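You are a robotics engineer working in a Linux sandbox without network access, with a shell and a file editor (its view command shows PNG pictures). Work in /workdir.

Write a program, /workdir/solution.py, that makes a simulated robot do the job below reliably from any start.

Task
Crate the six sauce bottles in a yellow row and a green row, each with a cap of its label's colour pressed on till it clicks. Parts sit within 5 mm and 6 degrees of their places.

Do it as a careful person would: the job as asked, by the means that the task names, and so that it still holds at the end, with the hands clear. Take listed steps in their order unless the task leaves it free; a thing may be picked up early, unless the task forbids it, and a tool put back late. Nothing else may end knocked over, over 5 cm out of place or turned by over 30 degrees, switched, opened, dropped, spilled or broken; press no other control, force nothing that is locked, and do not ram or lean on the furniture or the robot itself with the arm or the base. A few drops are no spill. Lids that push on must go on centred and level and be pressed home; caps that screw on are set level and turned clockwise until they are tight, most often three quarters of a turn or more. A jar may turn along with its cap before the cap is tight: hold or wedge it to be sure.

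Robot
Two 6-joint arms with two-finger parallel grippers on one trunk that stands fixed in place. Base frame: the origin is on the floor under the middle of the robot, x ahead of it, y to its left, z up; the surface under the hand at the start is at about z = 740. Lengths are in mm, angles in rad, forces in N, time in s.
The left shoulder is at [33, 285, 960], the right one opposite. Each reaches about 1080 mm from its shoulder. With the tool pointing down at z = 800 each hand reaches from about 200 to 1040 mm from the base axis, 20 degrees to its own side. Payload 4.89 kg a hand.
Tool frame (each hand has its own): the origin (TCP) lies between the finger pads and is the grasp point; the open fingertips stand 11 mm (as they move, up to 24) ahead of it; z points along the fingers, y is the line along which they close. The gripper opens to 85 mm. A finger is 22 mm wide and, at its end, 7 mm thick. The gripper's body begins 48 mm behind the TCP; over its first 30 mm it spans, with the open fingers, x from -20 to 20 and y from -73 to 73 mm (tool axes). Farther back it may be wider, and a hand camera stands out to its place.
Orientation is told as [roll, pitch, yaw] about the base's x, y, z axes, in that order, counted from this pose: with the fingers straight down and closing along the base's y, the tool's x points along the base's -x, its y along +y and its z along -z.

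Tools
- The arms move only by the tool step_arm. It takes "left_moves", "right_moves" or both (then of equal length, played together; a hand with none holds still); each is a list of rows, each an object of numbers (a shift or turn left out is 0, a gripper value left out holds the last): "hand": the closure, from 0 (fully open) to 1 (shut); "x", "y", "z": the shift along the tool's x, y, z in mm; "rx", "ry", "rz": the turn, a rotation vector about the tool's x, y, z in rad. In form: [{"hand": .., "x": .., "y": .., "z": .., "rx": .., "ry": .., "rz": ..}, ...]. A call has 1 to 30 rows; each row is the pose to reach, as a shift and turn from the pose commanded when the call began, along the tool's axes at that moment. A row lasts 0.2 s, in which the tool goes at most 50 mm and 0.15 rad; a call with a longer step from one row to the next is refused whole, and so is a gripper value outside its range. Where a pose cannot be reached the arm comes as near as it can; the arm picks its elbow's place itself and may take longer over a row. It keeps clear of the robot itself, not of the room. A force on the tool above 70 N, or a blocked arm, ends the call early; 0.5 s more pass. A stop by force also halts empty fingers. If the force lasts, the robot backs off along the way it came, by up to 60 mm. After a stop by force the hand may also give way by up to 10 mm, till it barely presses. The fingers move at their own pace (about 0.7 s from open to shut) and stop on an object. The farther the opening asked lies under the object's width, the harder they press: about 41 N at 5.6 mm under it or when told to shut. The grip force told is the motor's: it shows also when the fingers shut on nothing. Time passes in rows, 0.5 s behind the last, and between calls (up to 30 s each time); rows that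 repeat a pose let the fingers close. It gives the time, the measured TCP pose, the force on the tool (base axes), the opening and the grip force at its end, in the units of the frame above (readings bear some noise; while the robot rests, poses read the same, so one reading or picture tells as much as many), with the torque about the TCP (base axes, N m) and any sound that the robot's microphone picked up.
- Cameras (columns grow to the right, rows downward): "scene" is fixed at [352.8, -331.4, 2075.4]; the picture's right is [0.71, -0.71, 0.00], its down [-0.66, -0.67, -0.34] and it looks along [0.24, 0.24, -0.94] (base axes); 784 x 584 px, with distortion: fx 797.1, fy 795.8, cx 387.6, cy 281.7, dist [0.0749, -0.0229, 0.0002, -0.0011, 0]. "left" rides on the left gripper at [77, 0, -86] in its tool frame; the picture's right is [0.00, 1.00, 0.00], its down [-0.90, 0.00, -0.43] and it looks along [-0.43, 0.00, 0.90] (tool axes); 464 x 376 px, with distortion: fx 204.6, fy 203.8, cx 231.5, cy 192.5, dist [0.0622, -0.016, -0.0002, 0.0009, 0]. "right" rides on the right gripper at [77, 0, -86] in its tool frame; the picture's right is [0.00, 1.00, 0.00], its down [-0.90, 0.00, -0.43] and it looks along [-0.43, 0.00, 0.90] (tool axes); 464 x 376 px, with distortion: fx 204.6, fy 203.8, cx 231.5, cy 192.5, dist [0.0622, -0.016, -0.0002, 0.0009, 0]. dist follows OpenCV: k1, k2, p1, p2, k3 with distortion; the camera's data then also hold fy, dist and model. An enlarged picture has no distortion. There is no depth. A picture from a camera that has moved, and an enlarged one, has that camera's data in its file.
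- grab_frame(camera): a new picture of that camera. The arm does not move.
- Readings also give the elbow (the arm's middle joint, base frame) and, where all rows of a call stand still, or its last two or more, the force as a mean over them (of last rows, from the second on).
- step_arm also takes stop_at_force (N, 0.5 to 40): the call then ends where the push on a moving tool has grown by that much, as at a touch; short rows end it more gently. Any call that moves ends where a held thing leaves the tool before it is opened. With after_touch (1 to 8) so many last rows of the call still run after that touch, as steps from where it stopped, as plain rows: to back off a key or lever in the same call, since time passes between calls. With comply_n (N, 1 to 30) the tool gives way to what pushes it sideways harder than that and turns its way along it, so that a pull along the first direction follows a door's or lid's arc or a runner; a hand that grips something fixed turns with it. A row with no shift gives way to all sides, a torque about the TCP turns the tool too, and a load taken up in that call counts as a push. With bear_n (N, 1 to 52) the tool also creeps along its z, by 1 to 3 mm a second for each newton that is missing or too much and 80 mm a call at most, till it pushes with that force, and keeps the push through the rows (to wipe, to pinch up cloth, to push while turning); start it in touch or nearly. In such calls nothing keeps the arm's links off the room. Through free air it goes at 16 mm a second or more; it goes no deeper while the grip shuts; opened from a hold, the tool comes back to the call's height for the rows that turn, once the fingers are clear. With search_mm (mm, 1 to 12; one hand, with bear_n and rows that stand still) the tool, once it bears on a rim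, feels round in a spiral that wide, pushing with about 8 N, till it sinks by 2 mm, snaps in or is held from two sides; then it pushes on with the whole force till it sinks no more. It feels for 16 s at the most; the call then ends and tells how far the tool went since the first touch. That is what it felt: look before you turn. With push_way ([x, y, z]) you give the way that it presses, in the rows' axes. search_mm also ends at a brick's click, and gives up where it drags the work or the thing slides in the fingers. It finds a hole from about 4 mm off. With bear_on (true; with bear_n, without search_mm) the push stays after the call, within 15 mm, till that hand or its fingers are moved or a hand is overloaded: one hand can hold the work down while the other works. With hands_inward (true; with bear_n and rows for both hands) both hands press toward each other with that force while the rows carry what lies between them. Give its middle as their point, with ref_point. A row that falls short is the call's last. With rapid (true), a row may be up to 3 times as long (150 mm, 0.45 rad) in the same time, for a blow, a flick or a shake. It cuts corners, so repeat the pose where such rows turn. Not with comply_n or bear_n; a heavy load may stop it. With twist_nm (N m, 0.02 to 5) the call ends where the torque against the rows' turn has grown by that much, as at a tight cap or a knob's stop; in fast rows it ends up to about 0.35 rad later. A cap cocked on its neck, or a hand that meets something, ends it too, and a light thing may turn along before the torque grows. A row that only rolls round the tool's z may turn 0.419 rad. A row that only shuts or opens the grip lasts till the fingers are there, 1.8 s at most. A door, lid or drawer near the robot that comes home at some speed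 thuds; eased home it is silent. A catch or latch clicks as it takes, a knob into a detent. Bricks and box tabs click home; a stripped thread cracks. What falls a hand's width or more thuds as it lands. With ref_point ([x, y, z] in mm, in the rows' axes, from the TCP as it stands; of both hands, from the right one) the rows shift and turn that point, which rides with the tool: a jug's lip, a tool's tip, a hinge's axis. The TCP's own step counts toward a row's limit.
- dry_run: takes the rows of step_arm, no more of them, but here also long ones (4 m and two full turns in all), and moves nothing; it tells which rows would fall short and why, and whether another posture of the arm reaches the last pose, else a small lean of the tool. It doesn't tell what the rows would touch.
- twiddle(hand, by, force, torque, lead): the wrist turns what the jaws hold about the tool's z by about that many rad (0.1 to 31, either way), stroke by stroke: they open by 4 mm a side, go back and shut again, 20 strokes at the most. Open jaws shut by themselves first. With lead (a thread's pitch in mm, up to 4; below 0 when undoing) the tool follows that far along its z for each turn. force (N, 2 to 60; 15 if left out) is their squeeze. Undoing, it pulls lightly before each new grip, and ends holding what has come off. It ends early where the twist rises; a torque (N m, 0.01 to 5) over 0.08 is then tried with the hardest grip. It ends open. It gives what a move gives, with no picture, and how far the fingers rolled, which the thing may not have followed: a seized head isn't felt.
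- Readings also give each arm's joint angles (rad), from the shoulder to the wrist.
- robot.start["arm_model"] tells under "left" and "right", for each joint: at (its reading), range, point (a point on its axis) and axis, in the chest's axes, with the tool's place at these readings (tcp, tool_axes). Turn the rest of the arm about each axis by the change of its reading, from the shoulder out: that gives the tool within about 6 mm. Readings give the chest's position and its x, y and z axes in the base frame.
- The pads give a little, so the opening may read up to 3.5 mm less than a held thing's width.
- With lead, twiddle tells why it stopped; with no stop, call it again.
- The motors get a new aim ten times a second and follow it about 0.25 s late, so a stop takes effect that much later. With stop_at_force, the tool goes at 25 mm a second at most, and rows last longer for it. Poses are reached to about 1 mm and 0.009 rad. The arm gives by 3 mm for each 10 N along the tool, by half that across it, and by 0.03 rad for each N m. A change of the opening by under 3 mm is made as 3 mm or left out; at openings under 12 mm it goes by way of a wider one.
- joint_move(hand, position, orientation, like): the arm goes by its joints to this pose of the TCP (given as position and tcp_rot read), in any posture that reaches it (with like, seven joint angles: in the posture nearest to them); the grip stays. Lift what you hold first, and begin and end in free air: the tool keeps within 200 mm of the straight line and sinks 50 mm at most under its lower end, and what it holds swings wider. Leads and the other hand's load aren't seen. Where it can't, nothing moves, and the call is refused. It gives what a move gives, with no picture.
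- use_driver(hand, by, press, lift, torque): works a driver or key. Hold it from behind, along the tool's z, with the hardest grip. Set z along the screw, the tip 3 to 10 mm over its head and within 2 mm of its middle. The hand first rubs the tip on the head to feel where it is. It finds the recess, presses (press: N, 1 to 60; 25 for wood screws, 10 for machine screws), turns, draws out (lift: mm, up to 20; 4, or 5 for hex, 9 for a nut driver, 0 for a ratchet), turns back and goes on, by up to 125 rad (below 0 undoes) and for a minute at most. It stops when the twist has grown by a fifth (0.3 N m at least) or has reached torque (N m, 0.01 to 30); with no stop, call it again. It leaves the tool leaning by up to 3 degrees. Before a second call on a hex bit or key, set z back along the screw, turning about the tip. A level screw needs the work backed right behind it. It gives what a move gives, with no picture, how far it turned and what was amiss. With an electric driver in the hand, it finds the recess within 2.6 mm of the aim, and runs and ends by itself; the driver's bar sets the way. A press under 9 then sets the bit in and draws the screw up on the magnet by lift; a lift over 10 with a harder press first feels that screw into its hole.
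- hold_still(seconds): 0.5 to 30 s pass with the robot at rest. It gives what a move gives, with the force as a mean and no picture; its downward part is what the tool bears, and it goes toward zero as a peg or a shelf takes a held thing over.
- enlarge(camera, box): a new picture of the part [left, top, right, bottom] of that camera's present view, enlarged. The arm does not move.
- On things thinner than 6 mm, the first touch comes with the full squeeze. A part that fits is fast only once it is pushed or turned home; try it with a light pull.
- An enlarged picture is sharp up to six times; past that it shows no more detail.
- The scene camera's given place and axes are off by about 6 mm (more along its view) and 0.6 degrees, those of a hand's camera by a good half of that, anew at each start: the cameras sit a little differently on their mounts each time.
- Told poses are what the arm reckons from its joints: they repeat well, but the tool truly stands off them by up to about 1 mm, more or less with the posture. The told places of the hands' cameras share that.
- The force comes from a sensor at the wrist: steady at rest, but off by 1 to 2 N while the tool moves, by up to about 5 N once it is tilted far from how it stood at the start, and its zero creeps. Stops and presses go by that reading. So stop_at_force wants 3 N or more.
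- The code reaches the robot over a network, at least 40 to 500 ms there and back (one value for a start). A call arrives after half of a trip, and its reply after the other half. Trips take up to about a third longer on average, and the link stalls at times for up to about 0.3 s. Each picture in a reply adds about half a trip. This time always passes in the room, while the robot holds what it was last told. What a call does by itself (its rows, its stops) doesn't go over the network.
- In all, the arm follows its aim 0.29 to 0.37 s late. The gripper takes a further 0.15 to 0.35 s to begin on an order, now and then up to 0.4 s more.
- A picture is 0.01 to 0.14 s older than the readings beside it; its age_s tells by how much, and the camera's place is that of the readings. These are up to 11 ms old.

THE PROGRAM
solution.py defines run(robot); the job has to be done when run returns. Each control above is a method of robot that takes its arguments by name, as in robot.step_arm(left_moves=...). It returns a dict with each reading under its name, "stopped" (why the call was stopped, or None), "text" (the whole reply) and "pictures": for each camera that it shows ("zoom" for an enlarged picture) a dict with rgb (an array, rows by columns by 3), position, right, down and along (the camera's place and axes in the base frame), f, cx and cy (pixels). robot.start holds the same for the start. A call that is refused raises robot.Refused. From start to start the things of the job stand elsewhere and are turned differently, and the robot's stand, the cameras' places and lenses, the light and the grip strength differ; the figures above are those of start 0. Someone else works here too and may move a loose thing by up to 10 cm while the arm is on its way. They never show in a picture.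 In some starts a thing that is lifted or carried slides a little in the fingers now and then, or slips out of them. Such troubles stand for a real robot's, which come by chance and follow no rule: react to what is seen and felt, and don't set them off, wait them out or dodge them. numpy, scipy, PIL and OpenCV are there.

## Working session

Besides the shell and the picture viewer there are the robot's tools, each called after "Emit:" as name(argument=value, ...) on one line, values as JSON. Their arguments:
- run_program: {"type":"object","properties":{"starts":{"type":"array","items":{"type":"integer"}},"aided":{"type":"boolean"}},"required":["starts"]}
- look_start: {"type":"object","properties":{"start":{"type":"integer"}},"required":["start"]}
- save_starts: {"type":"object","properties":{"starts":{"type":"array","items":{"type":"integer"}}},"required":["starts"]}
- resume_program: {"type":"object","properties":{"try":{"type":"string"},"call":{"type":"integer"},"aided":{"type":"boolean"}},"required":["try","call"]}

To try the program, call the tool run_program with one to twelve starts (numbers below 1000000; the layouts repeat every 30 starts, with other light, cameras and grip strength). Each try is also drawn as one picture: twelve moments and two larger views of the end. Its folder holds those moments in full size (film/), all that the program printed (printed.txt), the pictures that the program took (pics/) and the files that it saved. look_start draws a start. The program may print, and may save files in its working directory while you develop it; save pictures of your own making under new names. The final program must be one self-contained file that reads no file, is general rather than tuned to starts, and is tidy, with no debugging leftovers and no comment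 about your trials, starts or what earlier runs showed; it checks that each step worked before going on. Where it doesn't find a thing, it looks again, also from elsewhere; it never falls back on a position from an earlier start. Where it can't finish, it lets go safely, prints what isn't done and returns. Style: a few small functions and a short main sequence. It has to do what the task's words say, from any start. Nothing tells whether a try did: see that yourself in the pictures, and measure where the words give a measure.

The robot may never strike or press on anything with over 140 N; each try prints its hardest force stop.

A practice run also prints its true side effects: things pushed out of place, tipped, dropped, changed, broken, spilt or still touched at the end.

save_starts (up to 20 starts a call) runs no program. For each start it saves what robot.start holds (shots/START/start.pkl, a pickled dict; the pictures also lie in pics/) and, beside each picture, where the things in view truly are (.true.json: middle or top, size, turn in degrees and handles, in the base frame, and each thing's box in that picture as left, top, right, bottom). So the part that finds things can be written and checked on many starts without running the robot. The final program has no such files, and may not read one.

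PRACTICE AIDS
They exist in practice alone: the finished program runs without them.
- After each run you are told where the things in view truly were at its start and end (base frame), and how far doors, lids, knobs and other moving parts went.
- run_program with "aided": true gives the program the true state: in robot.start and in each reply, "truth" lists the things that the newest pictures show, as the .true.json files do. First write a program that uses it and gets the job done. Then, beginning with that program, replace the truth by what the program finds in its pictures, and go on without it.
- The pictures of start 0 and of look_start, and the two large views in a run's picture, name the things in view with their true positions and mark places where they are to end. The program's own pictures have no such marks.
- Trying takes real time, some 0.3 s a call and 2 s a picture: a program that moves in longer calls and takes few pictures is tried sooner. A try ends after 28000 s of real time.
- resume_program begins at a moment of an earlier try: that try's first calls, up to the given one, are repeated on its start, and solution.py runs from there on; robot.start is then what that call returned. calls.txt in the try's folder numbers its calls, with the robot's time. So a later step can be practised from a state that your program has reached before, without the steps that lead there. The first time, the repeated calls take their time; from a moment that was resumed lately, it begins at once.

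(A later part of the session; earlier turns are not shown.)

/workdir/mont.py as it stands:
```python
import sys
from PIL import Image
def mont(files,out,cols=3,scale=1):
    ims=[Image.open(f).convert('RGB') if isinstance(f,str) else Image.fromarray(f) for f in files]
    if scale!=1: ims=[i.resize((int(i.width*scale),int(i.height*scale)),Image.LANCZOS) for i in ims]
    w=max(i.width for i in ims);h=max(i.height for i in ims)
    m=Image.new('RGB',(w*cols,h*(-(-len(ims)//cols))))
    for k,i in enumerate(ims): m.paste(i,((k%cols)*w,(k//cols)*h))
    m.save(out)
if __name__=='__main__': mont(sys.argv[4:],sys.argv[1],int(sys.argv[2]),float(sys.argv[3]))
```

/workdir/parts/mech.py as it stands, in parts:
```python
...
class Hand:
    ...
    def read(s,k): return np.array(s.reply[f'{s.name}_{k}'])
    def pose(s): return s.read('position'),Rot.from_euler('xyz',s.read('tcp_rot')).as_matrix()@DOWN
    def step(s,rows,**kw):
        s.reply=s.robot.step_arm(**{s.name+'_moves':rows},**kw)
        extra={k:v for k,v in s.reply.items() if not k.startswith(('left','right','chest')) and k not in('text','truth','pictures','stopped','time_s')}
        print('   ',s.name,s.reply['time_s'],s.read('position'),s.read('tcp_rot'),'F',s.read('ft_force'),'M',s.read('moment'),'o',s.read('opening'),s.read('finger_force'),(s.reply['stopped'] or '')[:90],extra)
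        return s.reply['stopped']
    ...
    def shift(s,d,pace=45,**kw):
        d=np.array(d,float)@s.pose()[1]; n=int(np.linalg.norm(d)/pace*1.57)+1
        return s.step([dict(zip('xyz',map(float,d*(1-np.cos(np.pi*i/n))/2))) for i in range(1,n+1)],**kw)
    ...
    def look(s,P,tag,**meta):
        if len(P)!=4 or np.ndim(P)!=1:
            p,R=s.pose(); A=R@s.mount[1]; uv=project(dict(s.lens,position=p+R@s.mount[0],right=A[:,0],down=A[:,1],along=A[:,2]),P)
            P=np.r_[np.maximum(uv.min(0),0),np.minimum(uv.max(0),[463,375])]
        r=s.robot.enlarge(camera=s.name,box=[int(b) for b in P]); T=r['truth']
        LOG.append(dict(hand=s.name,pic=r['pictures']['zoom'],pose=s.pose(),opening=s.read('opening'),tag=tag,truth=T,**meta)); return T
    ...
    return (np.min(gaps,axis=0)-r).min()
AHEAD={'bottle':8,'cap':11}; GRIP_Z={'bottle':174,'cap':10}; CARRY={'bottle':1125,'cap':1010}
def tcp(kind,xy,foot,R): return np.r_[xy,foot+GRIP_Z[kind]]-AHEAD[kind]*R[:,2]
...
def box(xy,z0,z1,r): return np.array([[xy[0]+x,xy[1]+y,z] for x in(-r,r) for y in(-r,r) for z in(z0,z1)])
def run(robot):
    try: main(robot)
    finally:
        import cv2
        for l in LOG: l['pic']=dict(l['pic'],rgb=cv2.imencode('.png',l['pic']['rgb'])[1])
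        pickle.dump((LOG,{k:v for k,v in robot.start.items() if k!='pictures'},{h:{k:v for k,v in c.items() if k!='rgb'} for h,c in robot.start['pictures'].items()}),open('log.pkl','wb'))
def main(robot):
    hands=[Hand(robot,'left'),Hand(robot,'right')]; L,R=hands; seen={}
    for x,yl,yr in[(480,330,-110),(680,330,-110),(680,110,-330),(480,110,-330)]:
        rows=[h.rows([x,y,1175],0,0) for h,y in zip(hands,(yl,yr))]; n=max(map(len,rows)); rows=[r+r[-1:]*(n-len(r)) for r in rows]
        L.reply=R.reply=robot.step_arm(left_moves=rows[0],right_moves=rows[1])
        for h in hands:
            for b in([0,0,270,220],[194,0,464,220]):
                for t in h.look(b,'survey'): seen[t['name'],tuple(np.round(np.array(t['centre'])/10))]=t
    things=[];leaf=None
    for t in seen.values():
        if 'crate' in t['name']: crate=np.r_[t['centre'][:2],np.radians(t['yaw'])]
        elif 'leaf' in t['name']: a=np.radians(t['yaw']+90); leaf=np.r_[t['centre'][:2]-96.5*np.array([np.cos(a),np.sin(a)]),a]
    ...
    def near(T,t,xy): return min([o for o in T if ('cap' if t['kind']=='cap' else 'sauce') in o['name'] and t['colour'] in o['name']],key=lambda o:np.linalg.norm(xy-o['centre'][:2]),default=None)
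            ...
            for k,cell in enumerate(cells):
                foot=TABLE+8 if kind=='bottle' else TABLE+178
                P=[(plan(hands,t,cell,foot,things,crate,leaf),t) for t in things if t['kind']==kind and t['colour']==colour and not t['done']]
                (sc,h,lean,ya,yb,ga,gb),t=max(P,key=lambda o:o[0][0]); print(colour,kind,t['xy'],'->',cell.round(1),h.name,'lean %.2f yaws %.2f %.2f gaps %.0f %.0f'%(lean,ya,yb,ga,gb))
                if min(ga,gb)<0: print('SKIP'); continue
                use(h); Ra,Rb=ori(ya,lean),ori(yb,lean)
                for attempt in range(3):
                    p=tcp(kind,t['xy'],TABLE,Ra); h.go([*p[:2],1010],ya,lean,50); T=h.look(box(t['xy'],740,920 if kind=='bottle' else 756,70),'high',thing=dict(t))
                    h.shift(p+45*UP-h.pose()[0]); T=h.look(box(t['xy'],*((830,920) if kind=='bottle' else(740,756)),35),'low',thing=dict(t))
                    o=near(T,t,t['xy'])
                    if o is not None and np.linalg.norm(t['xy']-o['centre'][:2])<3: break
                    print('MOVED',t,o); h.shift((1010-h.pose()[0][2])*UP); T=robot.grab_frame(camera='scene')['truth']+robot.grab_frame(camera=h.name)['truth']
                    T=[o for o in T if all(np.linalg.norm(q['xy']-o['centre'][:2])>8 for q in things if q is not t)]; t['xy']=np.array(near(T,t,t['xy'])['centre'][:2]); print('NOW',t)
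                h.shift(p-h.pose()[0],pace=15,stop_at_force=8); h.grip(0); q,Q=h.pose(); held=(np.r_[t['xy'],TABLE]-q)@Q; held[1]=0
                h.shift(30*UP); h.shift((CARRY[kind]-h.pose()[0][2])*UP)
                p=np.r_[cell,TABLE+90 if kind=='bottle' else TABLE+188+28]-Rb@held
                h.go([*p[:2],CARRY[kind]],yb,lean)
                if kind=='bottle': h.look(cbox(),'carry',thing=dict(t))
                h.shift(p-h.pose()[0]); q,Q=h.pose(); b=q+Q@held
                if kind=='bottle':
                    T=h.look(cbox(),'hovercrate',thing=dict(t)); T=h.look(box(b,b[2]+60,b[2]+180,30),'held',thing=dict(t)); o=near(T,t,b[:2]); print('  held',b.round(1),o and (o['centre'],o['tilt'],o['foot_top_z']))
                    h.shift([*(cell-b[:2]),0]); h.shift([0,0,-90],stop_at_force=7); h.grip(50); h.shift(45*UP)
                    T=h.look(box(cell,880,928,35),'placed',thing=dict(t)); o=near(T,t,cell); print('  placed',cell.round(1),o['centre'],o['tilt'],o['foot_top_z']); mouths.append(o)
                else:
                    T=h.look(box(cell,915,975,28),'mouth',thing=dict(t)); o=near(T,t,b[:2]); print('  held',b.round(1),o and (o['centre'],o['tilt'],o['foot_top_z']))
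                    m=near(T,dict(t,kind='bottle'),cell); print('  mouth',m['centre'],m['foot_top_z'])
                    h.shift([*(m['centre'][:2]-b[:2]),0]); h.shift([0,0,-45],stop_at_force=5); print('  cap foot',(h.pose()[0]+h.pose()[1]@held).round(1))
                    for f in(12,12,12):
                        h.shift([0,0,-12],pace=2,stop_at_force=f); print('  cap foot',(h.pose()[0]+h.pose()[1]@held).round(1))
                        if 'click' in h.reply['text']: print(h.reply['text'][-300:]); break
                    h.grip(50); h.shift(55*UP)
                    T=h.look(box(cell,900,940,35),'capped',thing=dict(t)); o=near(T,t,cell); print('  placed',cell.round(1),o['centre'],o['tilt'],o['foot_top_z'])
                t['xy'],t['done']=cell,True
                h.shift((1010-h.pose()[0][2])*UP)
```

View /workdir/runs/007_start0/film.png

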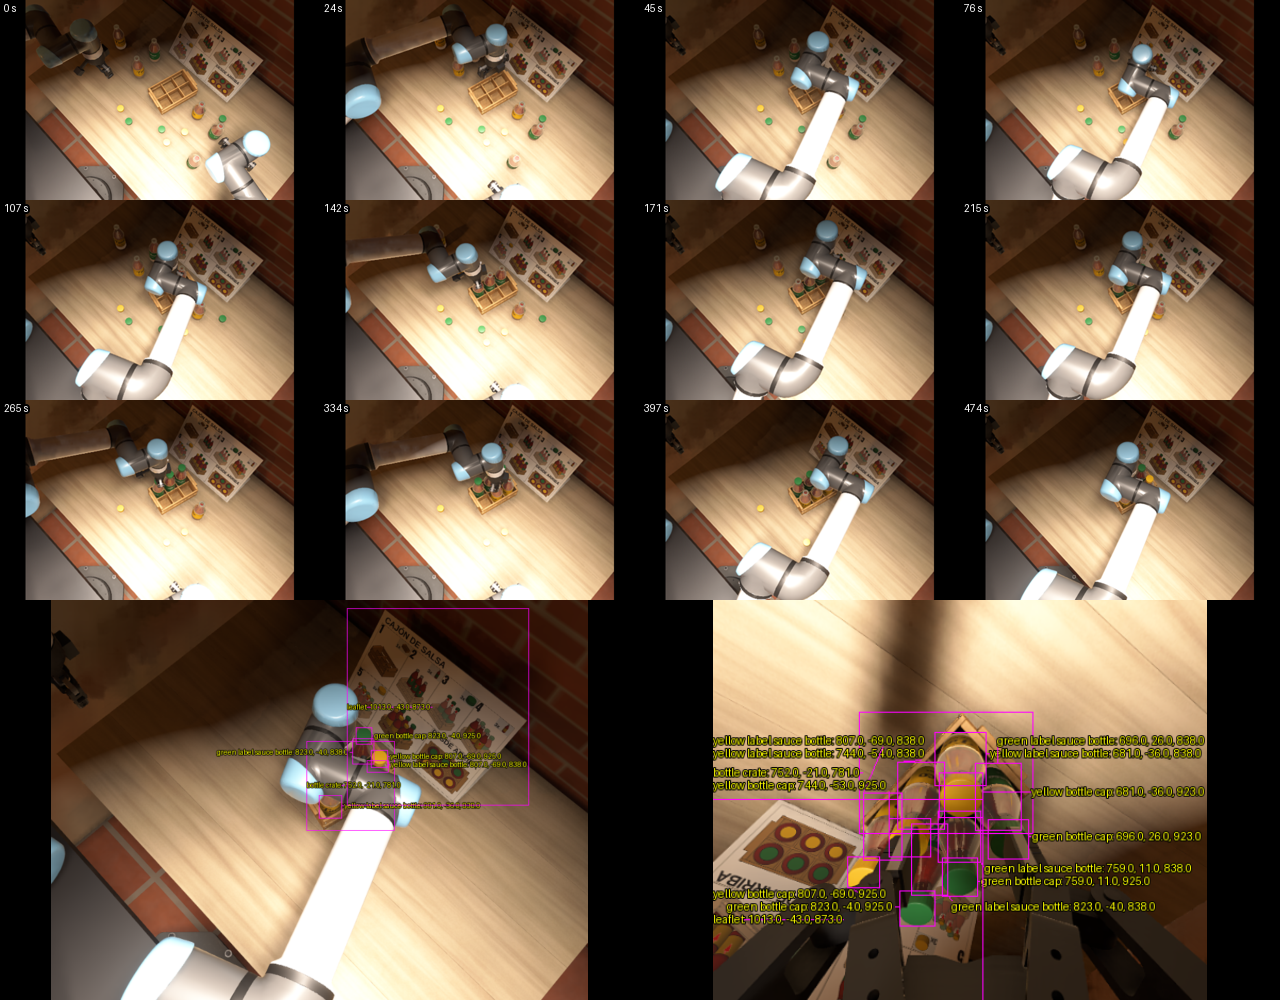

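```bash
cd /workdir; cat > data.py <<'E'
import pickle,cv2,glob,numpy as np
def load(run):
    L,st,cams=pickle.load(open(glob.glob(f'/workdir/runs/{run}*/log.pkl')[0],'rb'))
    for l in L: l['pic']['rgb']=cv2.imdecode(l['pic']['rgb'],1)
    return L,st,cams
E
python3 -c "
from data import *
from mont import mont
L,st,c=load('007_start0')
for i,l in enumerate(L):
    if 'thing' in l and l['thing']['xy'][0] in(489,419): print(i,l['tag'],[t['centre'] for t in l['truth'] if t['name']=='green bottle cap'])
g=lambda tag,ks:[[l['pic']['rgb'] for l in L if l['tag']==tag][k] for k in ks]
mont(g('low',[0,2,3,8,10])+g('hovercrate',[0,1,2,4,5])+g('held',[0,5])+g('placed',[0,3,5])+g('mouth',[0,1,2,4,5]),'v/a.png',5,.8)
mont(g('survey',[0,1,2,3,4,5,6,7,8,9,10,11]),'v/b.png',4,.8)
"; grep -n -B3 -A3 MOVED /tmp/p.txt | cut -c1-100
```

```text
48 high [[489.0, 30.0, 748.0], [759.0, 11.0, 925.0], [823.0, -4.0, 925.0]]
49 low [[419.0, 21.0, 748.0], [759.0, 11.0, 925.0], [823.0, -4.0, 925.0]]
50 high [[419.0, 21.0, 748.0], [759.0, 11.0, 925.0], [823.0, -4.0, 925.0]]
51 low [[419.0, 21.0, 748.0], [759.0, 11.0, 925.0], [823.0, -4.0, 925.0]]
52 mouth [[695.0, 26.0, 964.0], [759.0, 11.0, 925.0], [823.0, -4.0, 925.0]]
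53 capped [[696.0, 26.0, 923.0], [759.0, 11.0, 925.0], [823.0, -4.0, 925.0]]
109-    right 226.2 [ 399.5 -399.9 1151.5] [ 0.002  0.007 -0.003] F [ 0.1 -0.2  0.1] M [0.02 0.01 0.
110-    left 230.4 [ 489.8   30.1 1009.3] [ 0.002  0.002 -0.733] F [-0.6  0.9  0. ] M [-0.13 -0.1   
111-    left 233.2 [489.2  29.7 806.5] [ 0.002  0.002 -0.733] F [-0.6  0.3  0.2] M [-0.04 -0.1   0. 
112:MOVED {'kind': 'cap', 'colour': 'green', 'xy': array([489.,  30.]), 'done': False} {'name': 'gre
113-    left 235.9 [ 488.2   30.1 1010. ] [ 0.002  0.002 -0.733] F [-0.1  1.2 -1.6] M [-0.17 -0.03 -
114-NOW {'kind': 'cap', 'colour': 'green', 'xy': array([419.,  21.]), 'done': False}
115-    left 238.0 [ 419.2   21.  1010. ] [ 0.002  0.002 -0.74 ] F [0.3 1.2 0.1] M [-0.17  0.03  0. 
```

View /workdir/v/a.png

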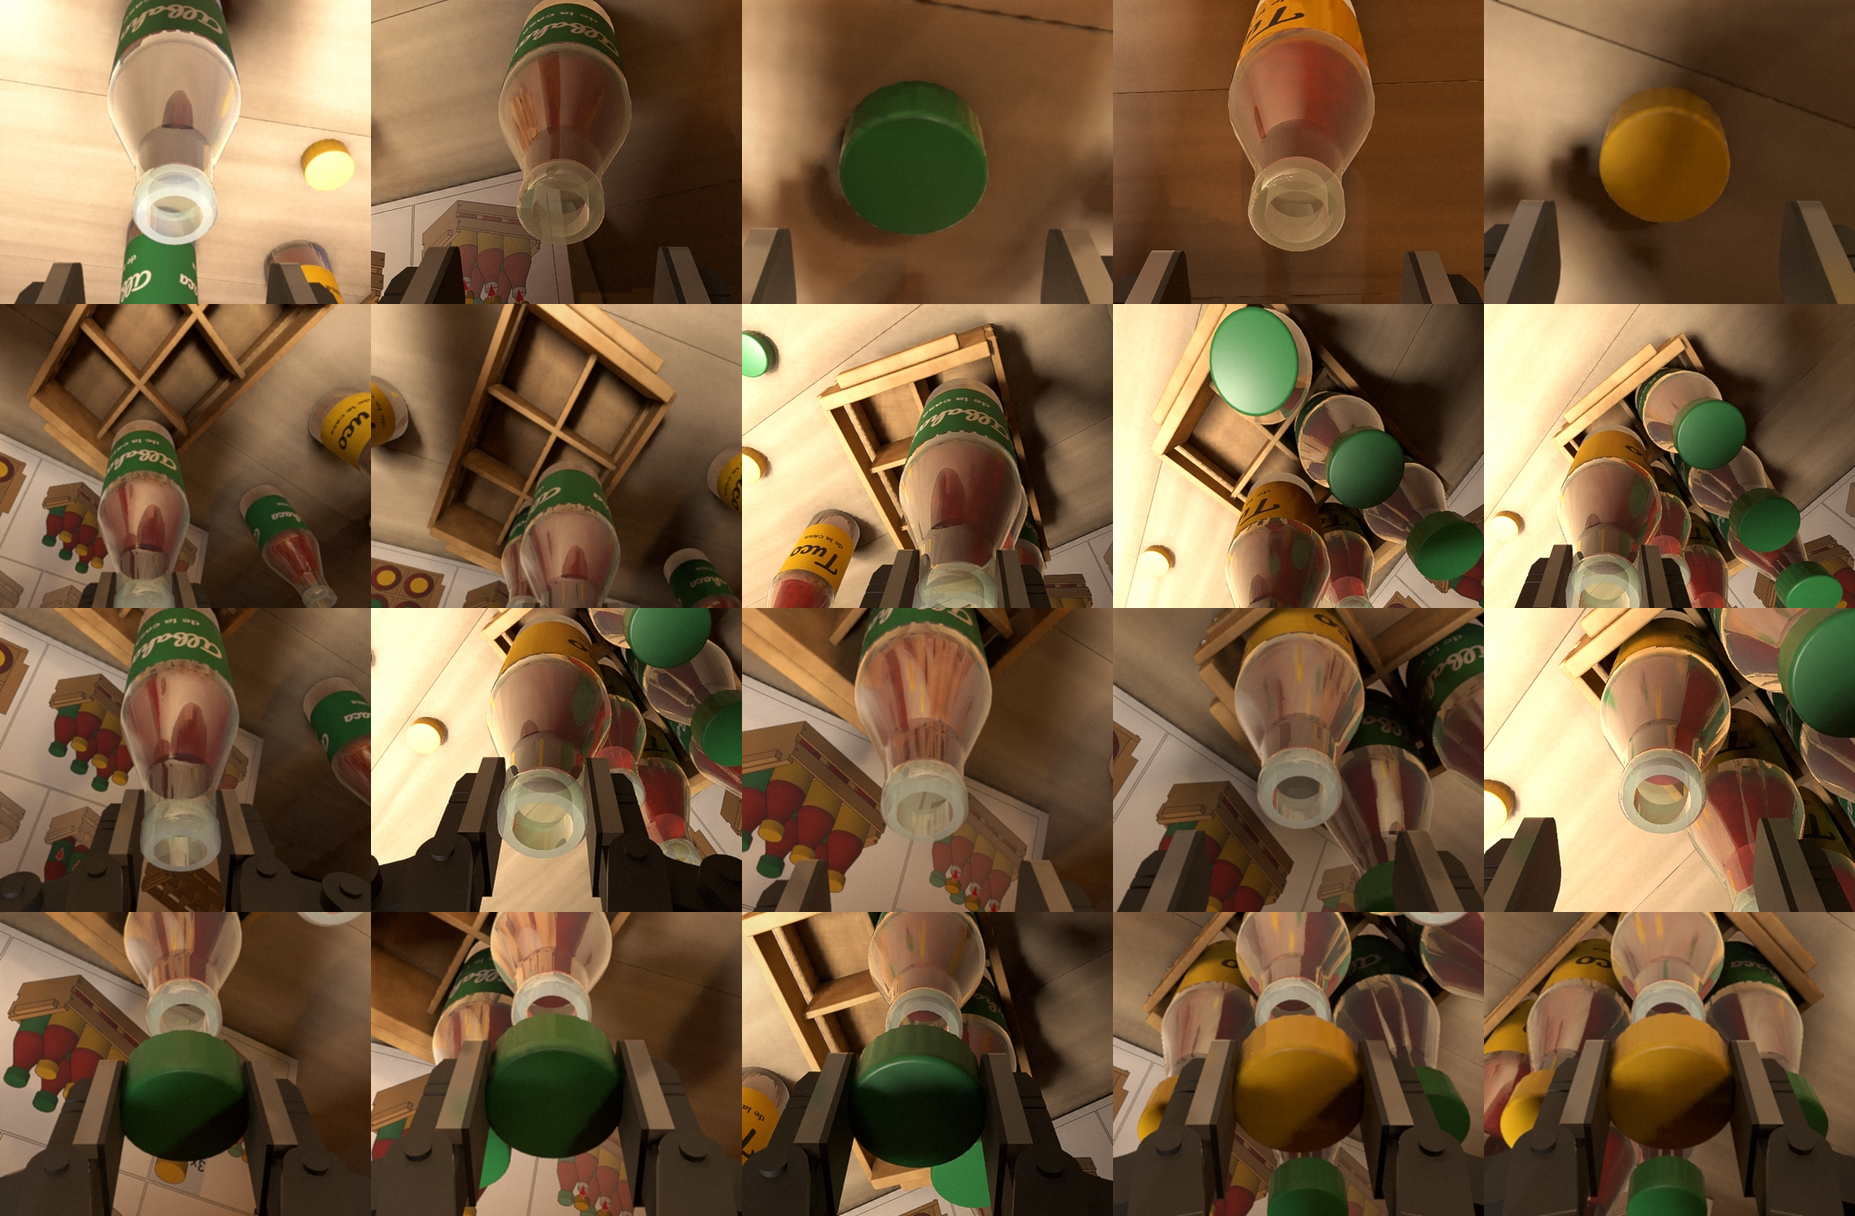

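View /workdir/v/b.png

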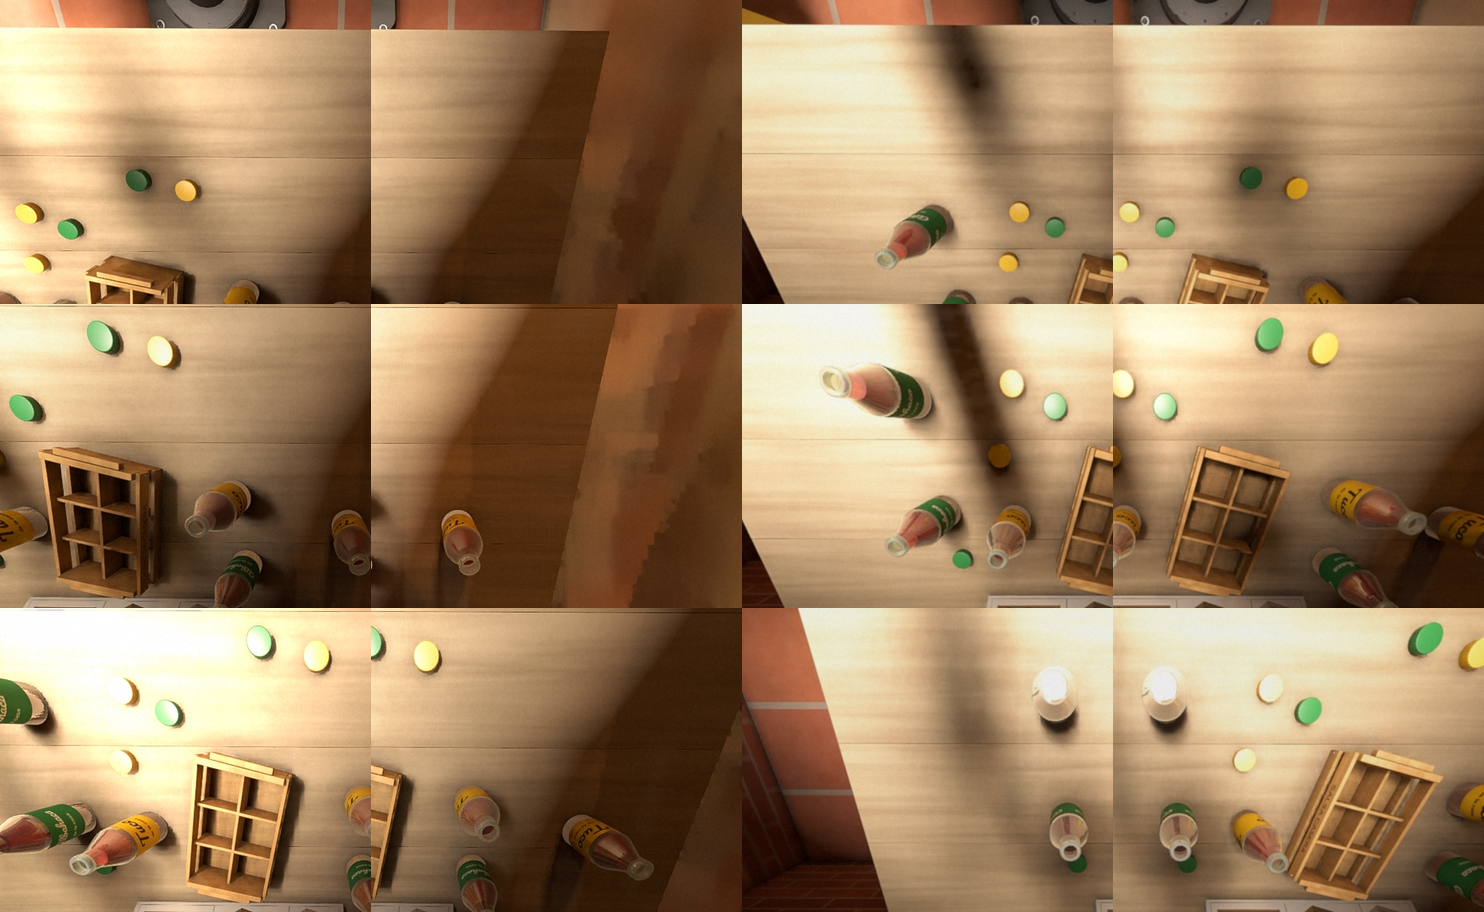

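```bash
cd /workdir; python3 - <<'E'
s=open('parts/mech.py').read()
s=s.replace("""    for x,yl,yr in[(480,330,-110),(680,330,-110),(680,110,-330),(480,110,-330)]:
        rows=[h.rows([x,y,1175],0,0) for""","""    for x,ln,yl,yr in[(510,0,310,-110),(690,.17,310,-110),(690,.17,110,-310),(510,0,110,-310)]:
        rows=[h.rows([x,y,1175],0,ln) for""")
s=s.replace("'cap':11}; GRIP_Z={'bottle':174,'cap':10}","'cap':15}; GRIP_Z={'bottle':174,'cap':11}")
s=s.replace("TABLE+188+28]","TABLE+188+50]").replace("CARRY={'bottle':1125,'cap':1010}","CARRY={'bottle':1125,'cap':1015}")
s=s.replace("h.shift([0,0,-45],stop_at_force=5)","h.shift([0,0,-70],stop_at_force=5)")
s=s.replace("""for f in(12,12,12):
                        h.shift([0,0,-12],pace=2,stop_at_force=f); print('  cap foot',(h.pose()[0]+h.pose()[1]@held).round(1))
                        if 'click' in h.reply['text']: print(h.reply['text'][-300:]); break""","""for f in(14,20,28,40):
                        if 'heard' in h.reply: break
                        h.shift([0,0,-20],pace=3,stop_at_force=f); print('  cap foot',f,h.reply.get('heard'),(h.pose()[0]+h.pose()[1]@held).round(1))""")
s=s.replace("T=h.look(box(cell,915,975,28),'mouth',thing=dict(t));","h.look(box(b,b[2],b[2]+16,24),'heldcap',thing=dict(t)); T=h.look(box(cell,890,930,28),'mouth',thing=dict(t));")
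s=s.replace("h.look(box(b,b[2]+60,b[2]+180,30),'held'","h.look(box(b,b[2],b[2]+190,30),'held'")
s=s.replace("*((830,920) if kind=='bottle' else(740,756)),35)","*((750,920) if kind=='bottle' else(740,756)),32)")
s=s.replace("h.shift(30*UP); h.shift((CARRY","h.shift(30*UP); b=h.pose()[0]+h.pose()[1]@held; T=h.look(box(b,b[2],b[2]+(190 if kind=='bottle' else 16),28),'lifted',thing=dict(t)); o=near(T,t,b[:2]); print('  lifted',b.round(1),o and (o['centre'],o['tilt'],o['foot_top_z'])); h.shift((CARRY")
s=s.replace("""                    h.shift([*(cell-b[:2]),0]);""","""                    for o in T:
                        if 'crate' in o['name'] and np.linalg.norm(crate[:2]-o['centre'][:2])>3: print('CRATE MOVED',crate,o); return
                    o=near(T,t,b[:2])
                    if o and np.linalg.norm(b[:2]-o['centre'][:2])>2.5: print('SLID',b,o); b[:2]=o['centre'][:2]
                    if h.read('opening')<20: print('LOST'); robot.grab_frame(camera='scene'); return
                    h.shift([*(cell-b[:2]),0]);""")
s=s.replace("""                    m=near(T,dict""","""                    if h.read('opening')<20: print('LOST'); robot.grab_frame(camera='scene'); return
                    if o and np.linalg.norm(b[:2]-o['centre'][:2])>2.5: print('SLID',b,o); b[:2]=o['centre'][:2]
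                    m=near(T,dict""")
s=s.replace("""    try: main(robot)
    finally:""","""    try: main(robot)
    finally:
        print('.\\n'*1+' '*3000)""")
s=s.replace("extra={k:v for k,v in s.reply.items() if not k.startswith(('left','right','chest'))","extra={k:v for k,v in s.reply.items() if not k.startswith(('left','right','chest','stopped'))").replace("(s.reply['stopped'] or '')[:90]","(s.reply['stopped'] or '').replace('the force on the tool changed by as much as was asked; the commanded pose now lies on the row\\'s line, as far along as the tool got','')")
open('parts/mech.py','w').write(s)
E
cp parts/mech.py solution.py
```

```text
(no output)
```

Emit:
run_program(starts=[1,2,3,4,5,33], aided=true)

```text
start 1: the program ran to its end; ended at 512 s after 280 calls; force stops 0; side effects: none; picture: runs/008_start1/film.png
truly, at the start (base frame, mm): bottle crate middle [657.0, -94.0, 781.0], turned -90.0 degrees; yellow label sauce bottle middle [736.0, 117.0, 830.0], turned 139.0 degrees; yellow label sauce bottle middle [540.0, -299.0, 830.0], turned -160.0 degrees; yellow label sauce bottle middle [865.0, 235.0, 830.0], turned -58.0 degrees; green label sauce bottle middle [507.0, -198.0, 830.0], turned -45.0 degrees; green label sauce bottle middle [635.0, 101.0, 830.0], turned 86.0 degrees; green label sauce bottle middle [658.0, -323.0, 830.0], turned 19.0 degrees; yellow bottle cap middle [661.0, 240.0, 748.0], turned -95.0 degrees; yellow bottle cap middle [535.0, -14.0, 748.0], turned 97.0 degrees; yellow bottle cap middle [772.0, -293.0, 748.0], turned 157.0 degrees; green bottle cap middle [445.0, -338.0, 748.0], turned 134.0 degrees; green bottle cap middle [798.0, -138.0, 748.0], turned -22.0 degrees; green bottle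 cap middle [445.0, -53.0, 748.0], turned -146.0 degrees
truly, at the end (base frame, mm): bottle crate middle [657.0, -94.0, 781.0], turned -90.0 degrees; yellow label sauce bottle middle [623.0, -92.0, 838.0], turned 123.0 degrees; yellow label sauce bottle middle [625.0, -28.0, 838.0], turned -139.0 degrees; yellow label sauce bottle middle [625.0, -159.0, 838.0], turned -91.0 degrees; green label sauce bottle middle [691.0, -94.0, 838.0], turned -14.0 degrees; green label sauce bottle middle [691.0, -159.0, 838.0], turned 98.0 degrees; green label sauce bottle middle [689.0, -29.0, 838.0], turned 42.0 degrees; yellow bottle cap middle [623.0, -92.0, 923.0], turned -119.0 degrees; yellow bottle cap middle [625.0, -159.0, 923.0], turned 79.0 degrees; yellow bottle cap middle [625.0, -28.0, 923.0], turned -166.0 degrees; green bottle cap middle [689.0, -29.0, 923.0], turned 169.0 degrees; green bottle cap middle [691.0, -159.0, 923.0], turned 9.0 degrees; green bottle cap middle [691.0, -94.0, 923.0], turned -133.0 degrees; leaflet middle [944.0, -154.0, 873.0], turned -92.0 degrees

start 2: the program ran to its end; ended at 439 s after 293 calls; force stops 0; side effects: none; picture: runs/008_start2/film.png
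truly, at the start (base frame, mm): bottle crate middle [601.0, 120.0, 781.0], turned -79.0 degrees; yellow label sauce bottle middle [777.0, 372.0, 830.0], turned -31.0 degrees; yellow label sauce bottle middle [759.0, -222.0, 830.0], turned 70.0 degrees; yellow label sauce bottle middle [517.0, 483.0, 830.0], turned -55.0 degrees; green label sauce bottle middle [580.0, -99.0, 830.0], turned -121.0 degrees; green label sauce bottle middle [366.0, 270.0, 830.0], turned -46.0 degrees; green label sauce bottle middle [704.0, -131.0, 830.0], turned -93.0 degrees; yellow bottle cap middle [377.0, 66.0, 748.0], turned -168.0 degrees; yellow bottle cap middle [733.0, 75.0, 748.0], turned -124.0 degrees; yellow bottle cap middle [635.0, 304.0, 748.0], turned 173.0 degrees; green bottle cap middle [474.0, 15.0, 748.0], turned -89.0 degrees; green bottle cap middle [557.0, -188.0, 748.0], turned 29.0 degrees; green bottle cap middle [419.0, -37.0, 748.0], turned -96.0 degrees
truly, at the end (base frame, mm): bottle crate middle [601.0, 120.0, 781.0], turned -79.0 degrees; yellow label sauce bottle middle [569.0, 115.0, 838.0], turned -57.0 degrees; yellow label sauce bottle middle [556.0, 177.0, 838.0], turned 105.0 degrees; yellow label sauce bottle middle [581.0, 50.0, 838.0], turned -83.0 degrees; green label sauce bottle middle [620.0, 190.0, 838.0], turned -129.0 degrees; green label sauce bottle middle [646.0, 62.0, 838.0], turned -51.0 degrees; green label sauce bottle middle [633.0, 126.0, 838.0], turned -44.0 degrees; yellow bottle cap middle [581.0, 50.0, 923.0], turned -156.0 degrees; yellow bottle cap middle [556.0, 177.0, 923.0], turned -18.0 degrees; yellow bottle cap middle [569.0, 115.0, 923.0], turned -147.0 degrees; green bottle cap middle [620.0, 190.0, 923.0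], turned -73.0 degrees; green bottle cap middle [646.0, 62.0, 923.0], turned 80.0 degrees; green bottle cap middle [633.0, 126.0, 923.0], turned -85.0 degrees; leaflet middle [894.0, 57.0, 873.0], turned -94.0 degrees

start 3: the program ran to its end; ended at 449 s after 285 calls; force stops 0; side effects: none; picture: runs/008_start3/film.png
truly, at the start (base frame, mm): bottle crate middle [637.0, 44.0, 781.0], turned -92.0 degrees; yellow label sauce bottle middle [395.0, 238.0, 830.0], turned -1.0 degrees; yellow label sauce bottle middle [632.0, -320.0, 830.0], turned 21.0 degrees; yellow label sauce bottle middle [740.0, 257.0, 830.0], turned 72.0 degrees; green label sauce bottle middle [353.0, -1.0, 830.0], turned 87.0 degrees; green label sauce bottle middle [692.0, 368.0, 830.0], turned 116.0 degrees; green label sauce bottle middle [761.0, 91.0, 830.0], turned -169.0 degrees; yellow bottle cap middle [554.0, -148.0, 748.0], turned 163.0 degrees; yellow bottle cap middle [753.0, -194.0, 748.0], turned -29.0 degrees; yellow bottle cap middle [775.0, -129.0, 748.0], turned -7.0 degrees; green bottle cap middle [639.0, 250.0, 748.0], turned 99.0 degrees; green bottle cap middle [473.0, 96.0, 748.0], turned -75.0 degrees; green bottle cap middle [492.0, -253.0, 748.0], turned 10.0 degrees; leaflet middle [909.0, 50.0, 873.0], turned -90.0 degrees
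truly, at the end (base frame, mm): bottle crate middle [637.0, 44.0, 781.0], turned -92.0 degrees; yellow label sauce bottle middle [603.0, -21.0, 838.0], turned -30.0 degrees; yellow label sauce bottle middle [605.0, 46.0, 838.0], turned 52.0 degrees; yellow label sauce bottle middle [607.0, 111.0, 838.0], turned 56.0 degrees; green label sauce bottle middle [668.0, -23.0, 838.0], turned 84.0 degrees; green label sauce bottle middle [673.0, 109.0, 838.0], turned 93.0 degrees; green label sauce bottle middle [670.0, 44.0, 838.0], turned 154.0 degrees; yellow bottle cap middle [607.0, 111.0, 923.0], turned 179.0 degrees; yellow bottle cap middle [605.0, 46.0, 923.0], turned -22.0 degrees; yellow bottle cap middle [603.0, -21.0, 923.0], turned 9.0 degrees; green bottle cap middle [670.0, 44.0, 923.0], turned 68.0 degrees; green bottle cap middle [668.0, -23.0, 923.0], turned -93.0 degrees; green bottle cap middle [673.0, 109.0, 923.0], turned 44.0 degrees; leaflet middle [909.0, 50.0, 873.0], turned -90.0 degrees

start 4: the program ran to its end; ended at 536 s after 291 calls; force stops 0; side effects: none; picture: runs/008_start4/film.png
truly, at the start (base frame, mm): bottle crate middle [611.0, 44.0, 781.0], turned 97.0 degrees; yellow label sauce bottle middle [696.0, 292.0, 830.0], turned 136.0 degrees; yellow label sauce bottle middle [570.0, -255.0, 830.0], turned -7.0 degrees; yellow label sauce bottle middle [838.0, 394.0, 830.0], turned 108.0 degrees; green label sauce bottle middle [372.0, -160.0, 830.0], turned -132.0 degrees; green label sauce bottle middle [509.0, 413.0, 830.0], turned 161.0 degrees; green label sauce bottle middle [386.0, 30.0, 830.0], turned 158.0 degrees; yellow bottle cap middle [597.0, 224.0, 748.0], turned -18.0 degrees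; yellow bottle cap middle [459.0, -133.0, 748.0], turned 64.0 degrees; yellow bottle cap middle [731.0, 93.0, 748.0], turned 0.0 degrees; green bottle cap middle [398.0, 222.0, 748.0], turned 94.0 degrees; green bottle cap middle [474.0, 204.0, 748.0], turned -165.0 degrees; green bottle cap middle [744.0, -303.0, 748.0], turned -142.0 degrees; leaflet middle [907.0, 27.0, 873.0], turned -94.0 degrees
truly, at the end (base frame, mm): bottle crate middle [611.0, 44.0, 781.0], turned 97.0 degrees; yellow label sauce bottle middle [578.0, 41.0, 838.0], turned 112.0 degrees; yellow label sauce bottle middle [570.0, 105.0, 838.0], turned 25.0 degrees; yellow label sauce bottle middle [587.0, -24.0, 838.0], turned 81.0 degrees; green label sauce bottle middle [644.0, 47.0, 838.0], turned -103.0 degrees; green label sauce bottle middle [652.0, -17.0, 838.0], turned 128.0 degrees; green label sauce bottle middle [636.0, 114.0, 838.0], turned 165.0 degrees; yellow bottle cap middle [578.0, 41.0, 923.0], turned 10.0 degrees; yellow bottle cap middle [587.0, -24.0, 923.0], turned 80.0 degrees; yellow bottle cap middle [570.0, 105.0, 923.0], turned 104.0 degrees; green bottle cap middle [644.0, 47.0, 923.0], turned 86.0 degrees; green bottle cap middle [636.0, 114.0, 923.0], turned -180.0 degrees; green bottle cap middle [652.0, -17.0, 923.0], turned -90.0 degrees; leaflet middle [907.0, 27.0, 873.0], turned -94.0 degrees

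start 5: the program ran to its end; ended at 431 s after 288 calls; force stops 0; side effects: none; picture: runs/008_start5/film.png
truly, at the start (base frame, mm): bottle crate middle [732.0, -2.0, 781.0], turned 107.0 degrees; yellow label sauce bottle middle [645.0, 209.0, 830.0], turned -117.0 degrees; yellow label sauce bottle middle [665.0, -365.0, 830.0], turned -38.0 degrees; yellow label sauce bottle middle [748.0, 264.0, 830.0], turned 20.0 degrees; green label sauce bottle middle [565.0, -32.0, 830.0], turned 177.0 degrees; green label sauce bottle middle [647.0, 418.0, 830.0], turned 118.0 degrees; green label sauce bottle middle [526.0, -164.0, 830.0], turned -48.0 degrees; yellow bottle cap middle [460.0, 20.0, 748.0], turned -74.0 degrees; yellow bottle cap middle [618.0, 293.0, 748.0], turned -111.0 degrees; yellow bottle cap middle [690.0, -278.0, 748.0], turned -104.0 degrees; green bottle cap middle [518.0, 105.0, 748.0], turned -171.0 degrees; green bottle cap middle [526.0, -327.0, 748.0], turned -96.0 degrees; green bottle cap middle [427.0, 195.0, 748.0], turned 9.0 degrees
truly, at the end (base frame, mm): bottle crate middle [732.0, -2.0, 781.0], turned 107.0 degrees; yellow label sauce bottle middle [682.0, 51.0, 838.0], turned -128.0 degrees; yellow label sauce bottle middle [720.0, -75.0, 838.0], turned -15.0 degrees; yellow label sauce bottle middle [701.0, -12.0, 838.0], turned -1.0 degrees; green label sauce bottle middle [764.0, 6.0, 838.0], turned -171.0 degrees; green label sauce bottle middle [781.0, -55.0, 838.0], turned 79.0 degrees; green label sauce bottle middle [744.0, 70.0, 838.0], turned -39.0 degrees; yellow bottle cap middle [682.0, 51.0, 923.0], turned -60.0 degrees; yellow bottle cap middle [720.0, -75.0, 923.0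], turned -120.0 degrees; yellow bottle cap middle [701.0, -12.0, 923.0], turned -51.0 degrees; green bottle cap middle [744.0, 70.0, 923.0], turned -178.0 degrees; green bottle cap middle [781.0, -55.0, 923.0], turned -34.0 degrees; green bottle cap middle [764.0, 6.0, 923.0], turned 10.0 degrees; leaflet middle [965.0, -55.0, 873.0], turned -92.0 degrees

start 33: the program ran to its end; ended at 414 s after 285 calls; force stops 0; side effects: none; picture: runs/008_start33/film.png
truly, at the start (base frame, mm): bottle crate middle [637.0, 44.0, 781.0], turned -92.0 degrees; yellow label sauce bottle middle [395.0, 238.0, 830.0], turned -1.0 degrees; yellow label sauce bottle middle [632.0, -320.0, 830.0], turned 21.0 degrees; yellow label sauce bottle middle [740.0, 257.0, 830.0], turned 72.0 degrees; green label sauce bottle middle [353.0, -1.0, 830.0], turned 87.0 degrees; green label sauce bottle middle [692.0, 368.0, 830.0], turned 116.0 degrees; green label sauce bottle middle [761.0, 91.0, 830.0], turned -169.0 degrees; yellow bottle cap middle [554.0, -148.0, 748.0], turned 163.0 degrees; yellow bottle cap middle [753.0, -194.0, 748.0], turned -29.0 degrees; yellow bottle cap middle [775.0, -129.0, 748.0], turned -7.0 degrees; green bottle cap middle [639.0, 250.0, 748.0], turned 99.0 degrees; green bottle cap middle [473.0, 96.0, 748.0], turned -75.0 degrees; green bottle cap middle [492.0, -253.0, 748.0], turned 10.0 degrees
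truly, at the end (base frame, mm): bottle crate middle [637.0, 44.0, 781.0], turned -92.0 degrees; yellow label sauce bottle middle [604.0, -19.0, 838.0], turned -29.0 degrees; yellow label sauce bottle middle [605.0, 46.0, 838.0], turned 52.0 degrees; yellow label sauce bottle middle [607.0, 110.0, 838.0], turned 55.0 degrees; green label sauce bottle middle [668.0, -23.0, 838.0], turned 81.0 degrees; green label sauce bottle middle [672.0, 108.0, 838.0], turned 93.0 degrees; green label sauce bottle middle [670.0, 44.0, 838.0], turned 155.0 degrees; yellow bottle cap middle [607.0, 110.0, 923.0], turned 179.0 degrees; yellow bottle cap middle [605.0, 46.0, 923.0], turned -22.0 degrees; yellow bottle cap middle [604.0, -19.0, 925.0], turned 14.0 degrees; green bottle cap middle [670.0, 44.0, 923.0], turned 66.0 degrees; green bottle cap middle [668.0, -23.0, 923.0], turned -89.0 degrees; green bottle cap middle [672.0, 108.0, 923.0], turned 44.0 degrees; leaflet middle [909.0, 50.0, 873.0], turned -90.0 degrees
```

```bash
cd /workdir; for r in runs/008_*; do echo $r; grep -E "MOVED|SLID|LOST|SKIP|NOW" $r/printed.txt | cut -c1-200; grep "cap foot .* snap" $r/printed.txt | awk '{printf "%s ",$3}'; echo; grep -E "gaps" $r/printed.txt | awk '{printf "%s/%s ",$(NF-1),$NF}'; echo; grep -oE "'heard': '[^']*'" $r/printed.txt | sort | uniq -c; grep -oE "stopped.*" $r/printed.txt | grep -v "hand):  {" | sort | uniq -c;  done; python3 - <<'E'
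import re,glob,numpy as np
for f in sorted(glob.glob('/workdir/runs/008_*/printed.txt')):
    for l in open(f):
        m=re.match(r'  (lifted|held) \[(.*?)\] \(\[(.*?)\], (\d+), \[(.*?),',l)
        if m:
            b=np.array(m[2].split(),float);c=np.array(m[3].split(','),float);d=np.r_[c[:2]-b[:2],float(m[5])-b[2]]
            if np.abs(d).max()>1.8 or int(m[4])>0: print(f[14:26],m[1],b,d.round(1),m[4])
E
```

```text
runs/008_start1
14 20 14 14 28 14 
69/67 33/24 54/21 19/20 62/26 17/23 110/23 76/15 109/14 29/17 150/18 19/19 
      6 'heard': 'snap'
runs/008_start2
MOVED {'kind': 'cap', 'colour': 'yellow', 'xy': array([377.,  66.]), 'done': False} {'name': 'yellow bottle cap', 'centre': [319.0, 52.0, 748.0], 'size': [36.0, 36.0, 16.0], 'yaw': -167.0, 'tilt': 0, 
NOW {'kind': 'cap', 'colour': 'yellow', 'xy': array([302.,  48.]), 'done': False}
40 14 20 14 20 14 
165/88 33/27 100/28 116/26 50/21 26/23 220/25 104/18 92/13 98/19 25/18 15/17 
      6 'heard': 'snap'
runs/008_start3
14 20 28 20 28 
53/56 56/26 192/20 73/26 21/19 37/21 87/27 200/18 200/15 27/19 25/18 19/16 
      6 'heard': 'snap'
runs/008_start33
20 14 14 14 20 
53/56 56/26 192/20 73/26 21/19 37/21 87/27 200/18 200/15 27/19 25/18 19/16 
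      6 'heard': 'snap'
runs/008_start4
40 40 20 20 40 
168/88 127/27 148/20 42/26 45/24 42/22 84/24 110/18 154/13 76/19 27/19 21/17 
      6 'heard': 'snap'
runs/008_start5
28 14 20 14 40 20 
123/88 70/20 161/25 64/24 95/21 39/27 152/37 56/16 114/18 135/16 78/19 120/18 
      6 'heard': 'snap'
008_start1/p held [ 689.6 -159.1  830. ] [0.4 0.1 0. ] 1
008_start1/p lifted [ 797.3 -137.7  769.3] [-0.3 -0.3  0.7] 1
008_start1/p held [ 690.3 -159.9  977.5] [-0.3 -0.1 -0.5] 1
008_start1/p held [622.4 -29.1 829.9] [1.6 1.1 0.1] 1
008_start1/p held [624.7 -94.3 829.7] [-0.7  0.3 -5.7] 0
008_start2/p held [620.5 190.1 829.5] [-0.5 -0.1 -0.5] 1
008_start2/p held [582.   50.8 829.9] [-1.  -0.8  0.1] 1
008_start2/p held [570.4 113.8 829.6] [-0.4  1.2 -0.6] 1
008_start2/p held [580.9  49.9 978.3] [ 0.1  0.1 -0.3] 1
008_start3/p held [671.4 108.3 830.5] [ 0.6  0.7 -0.5] 1
008_start3/p held [670.2  42.2 830. ] [-0.2  1.8 -1. ] 1
008_start3/p held [671.7 108.1 977.6] [0.3 0.9 0.4] 1
008_start3/p held [601.3 -20.6 830.1] [ 0.7 -0.4 -2.1] 0
008_start3/p held [602.  -20.2 978.5] [ 0.   0.2 -0.5] 1
008_start33/ held [667.2 -22.7 977.8] [0.8 0.7 0.2] 1
008_start33/ held [603.9  45.8 830.1] [ 0.1  0.2 -0.1] 1
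008_start33/ held [604.9  45.2 978.6] [ 0.1 -0.2 -0.6] 1
008_start4/p lifted [508.7 413.7 770.3] [ 0.3 -0.7 -3.3] 0
008_start4/p held [652.5 -16.4 830.6] [-0.5 -0.6 -4.6] 0
008_start4/p held [642.5  49.9 830.5] [ 0.5 -0.9 -0.5] 1
008_start4/p held [579.4  40.4 829.9] [-0.4  0.6  0.1] 1
008_start4/p held [570.5 104.7 830.2] [-0.5 -0.7 -2.2] 0
008_start5/p held [763.8   7.3 830.1] [-0.8 -0.3 -1.1] 1
008_start5/p held [782.3 -55.4 978.4] [-0.3  0.4 -0.4] 1
008_start5/p held [763.3   8.  977.9] [-0.3  0.   0.1] 1
008_start5/p held [701.1 -11.9 978.3] [-0.1 -0.1 -0.3] 1
```

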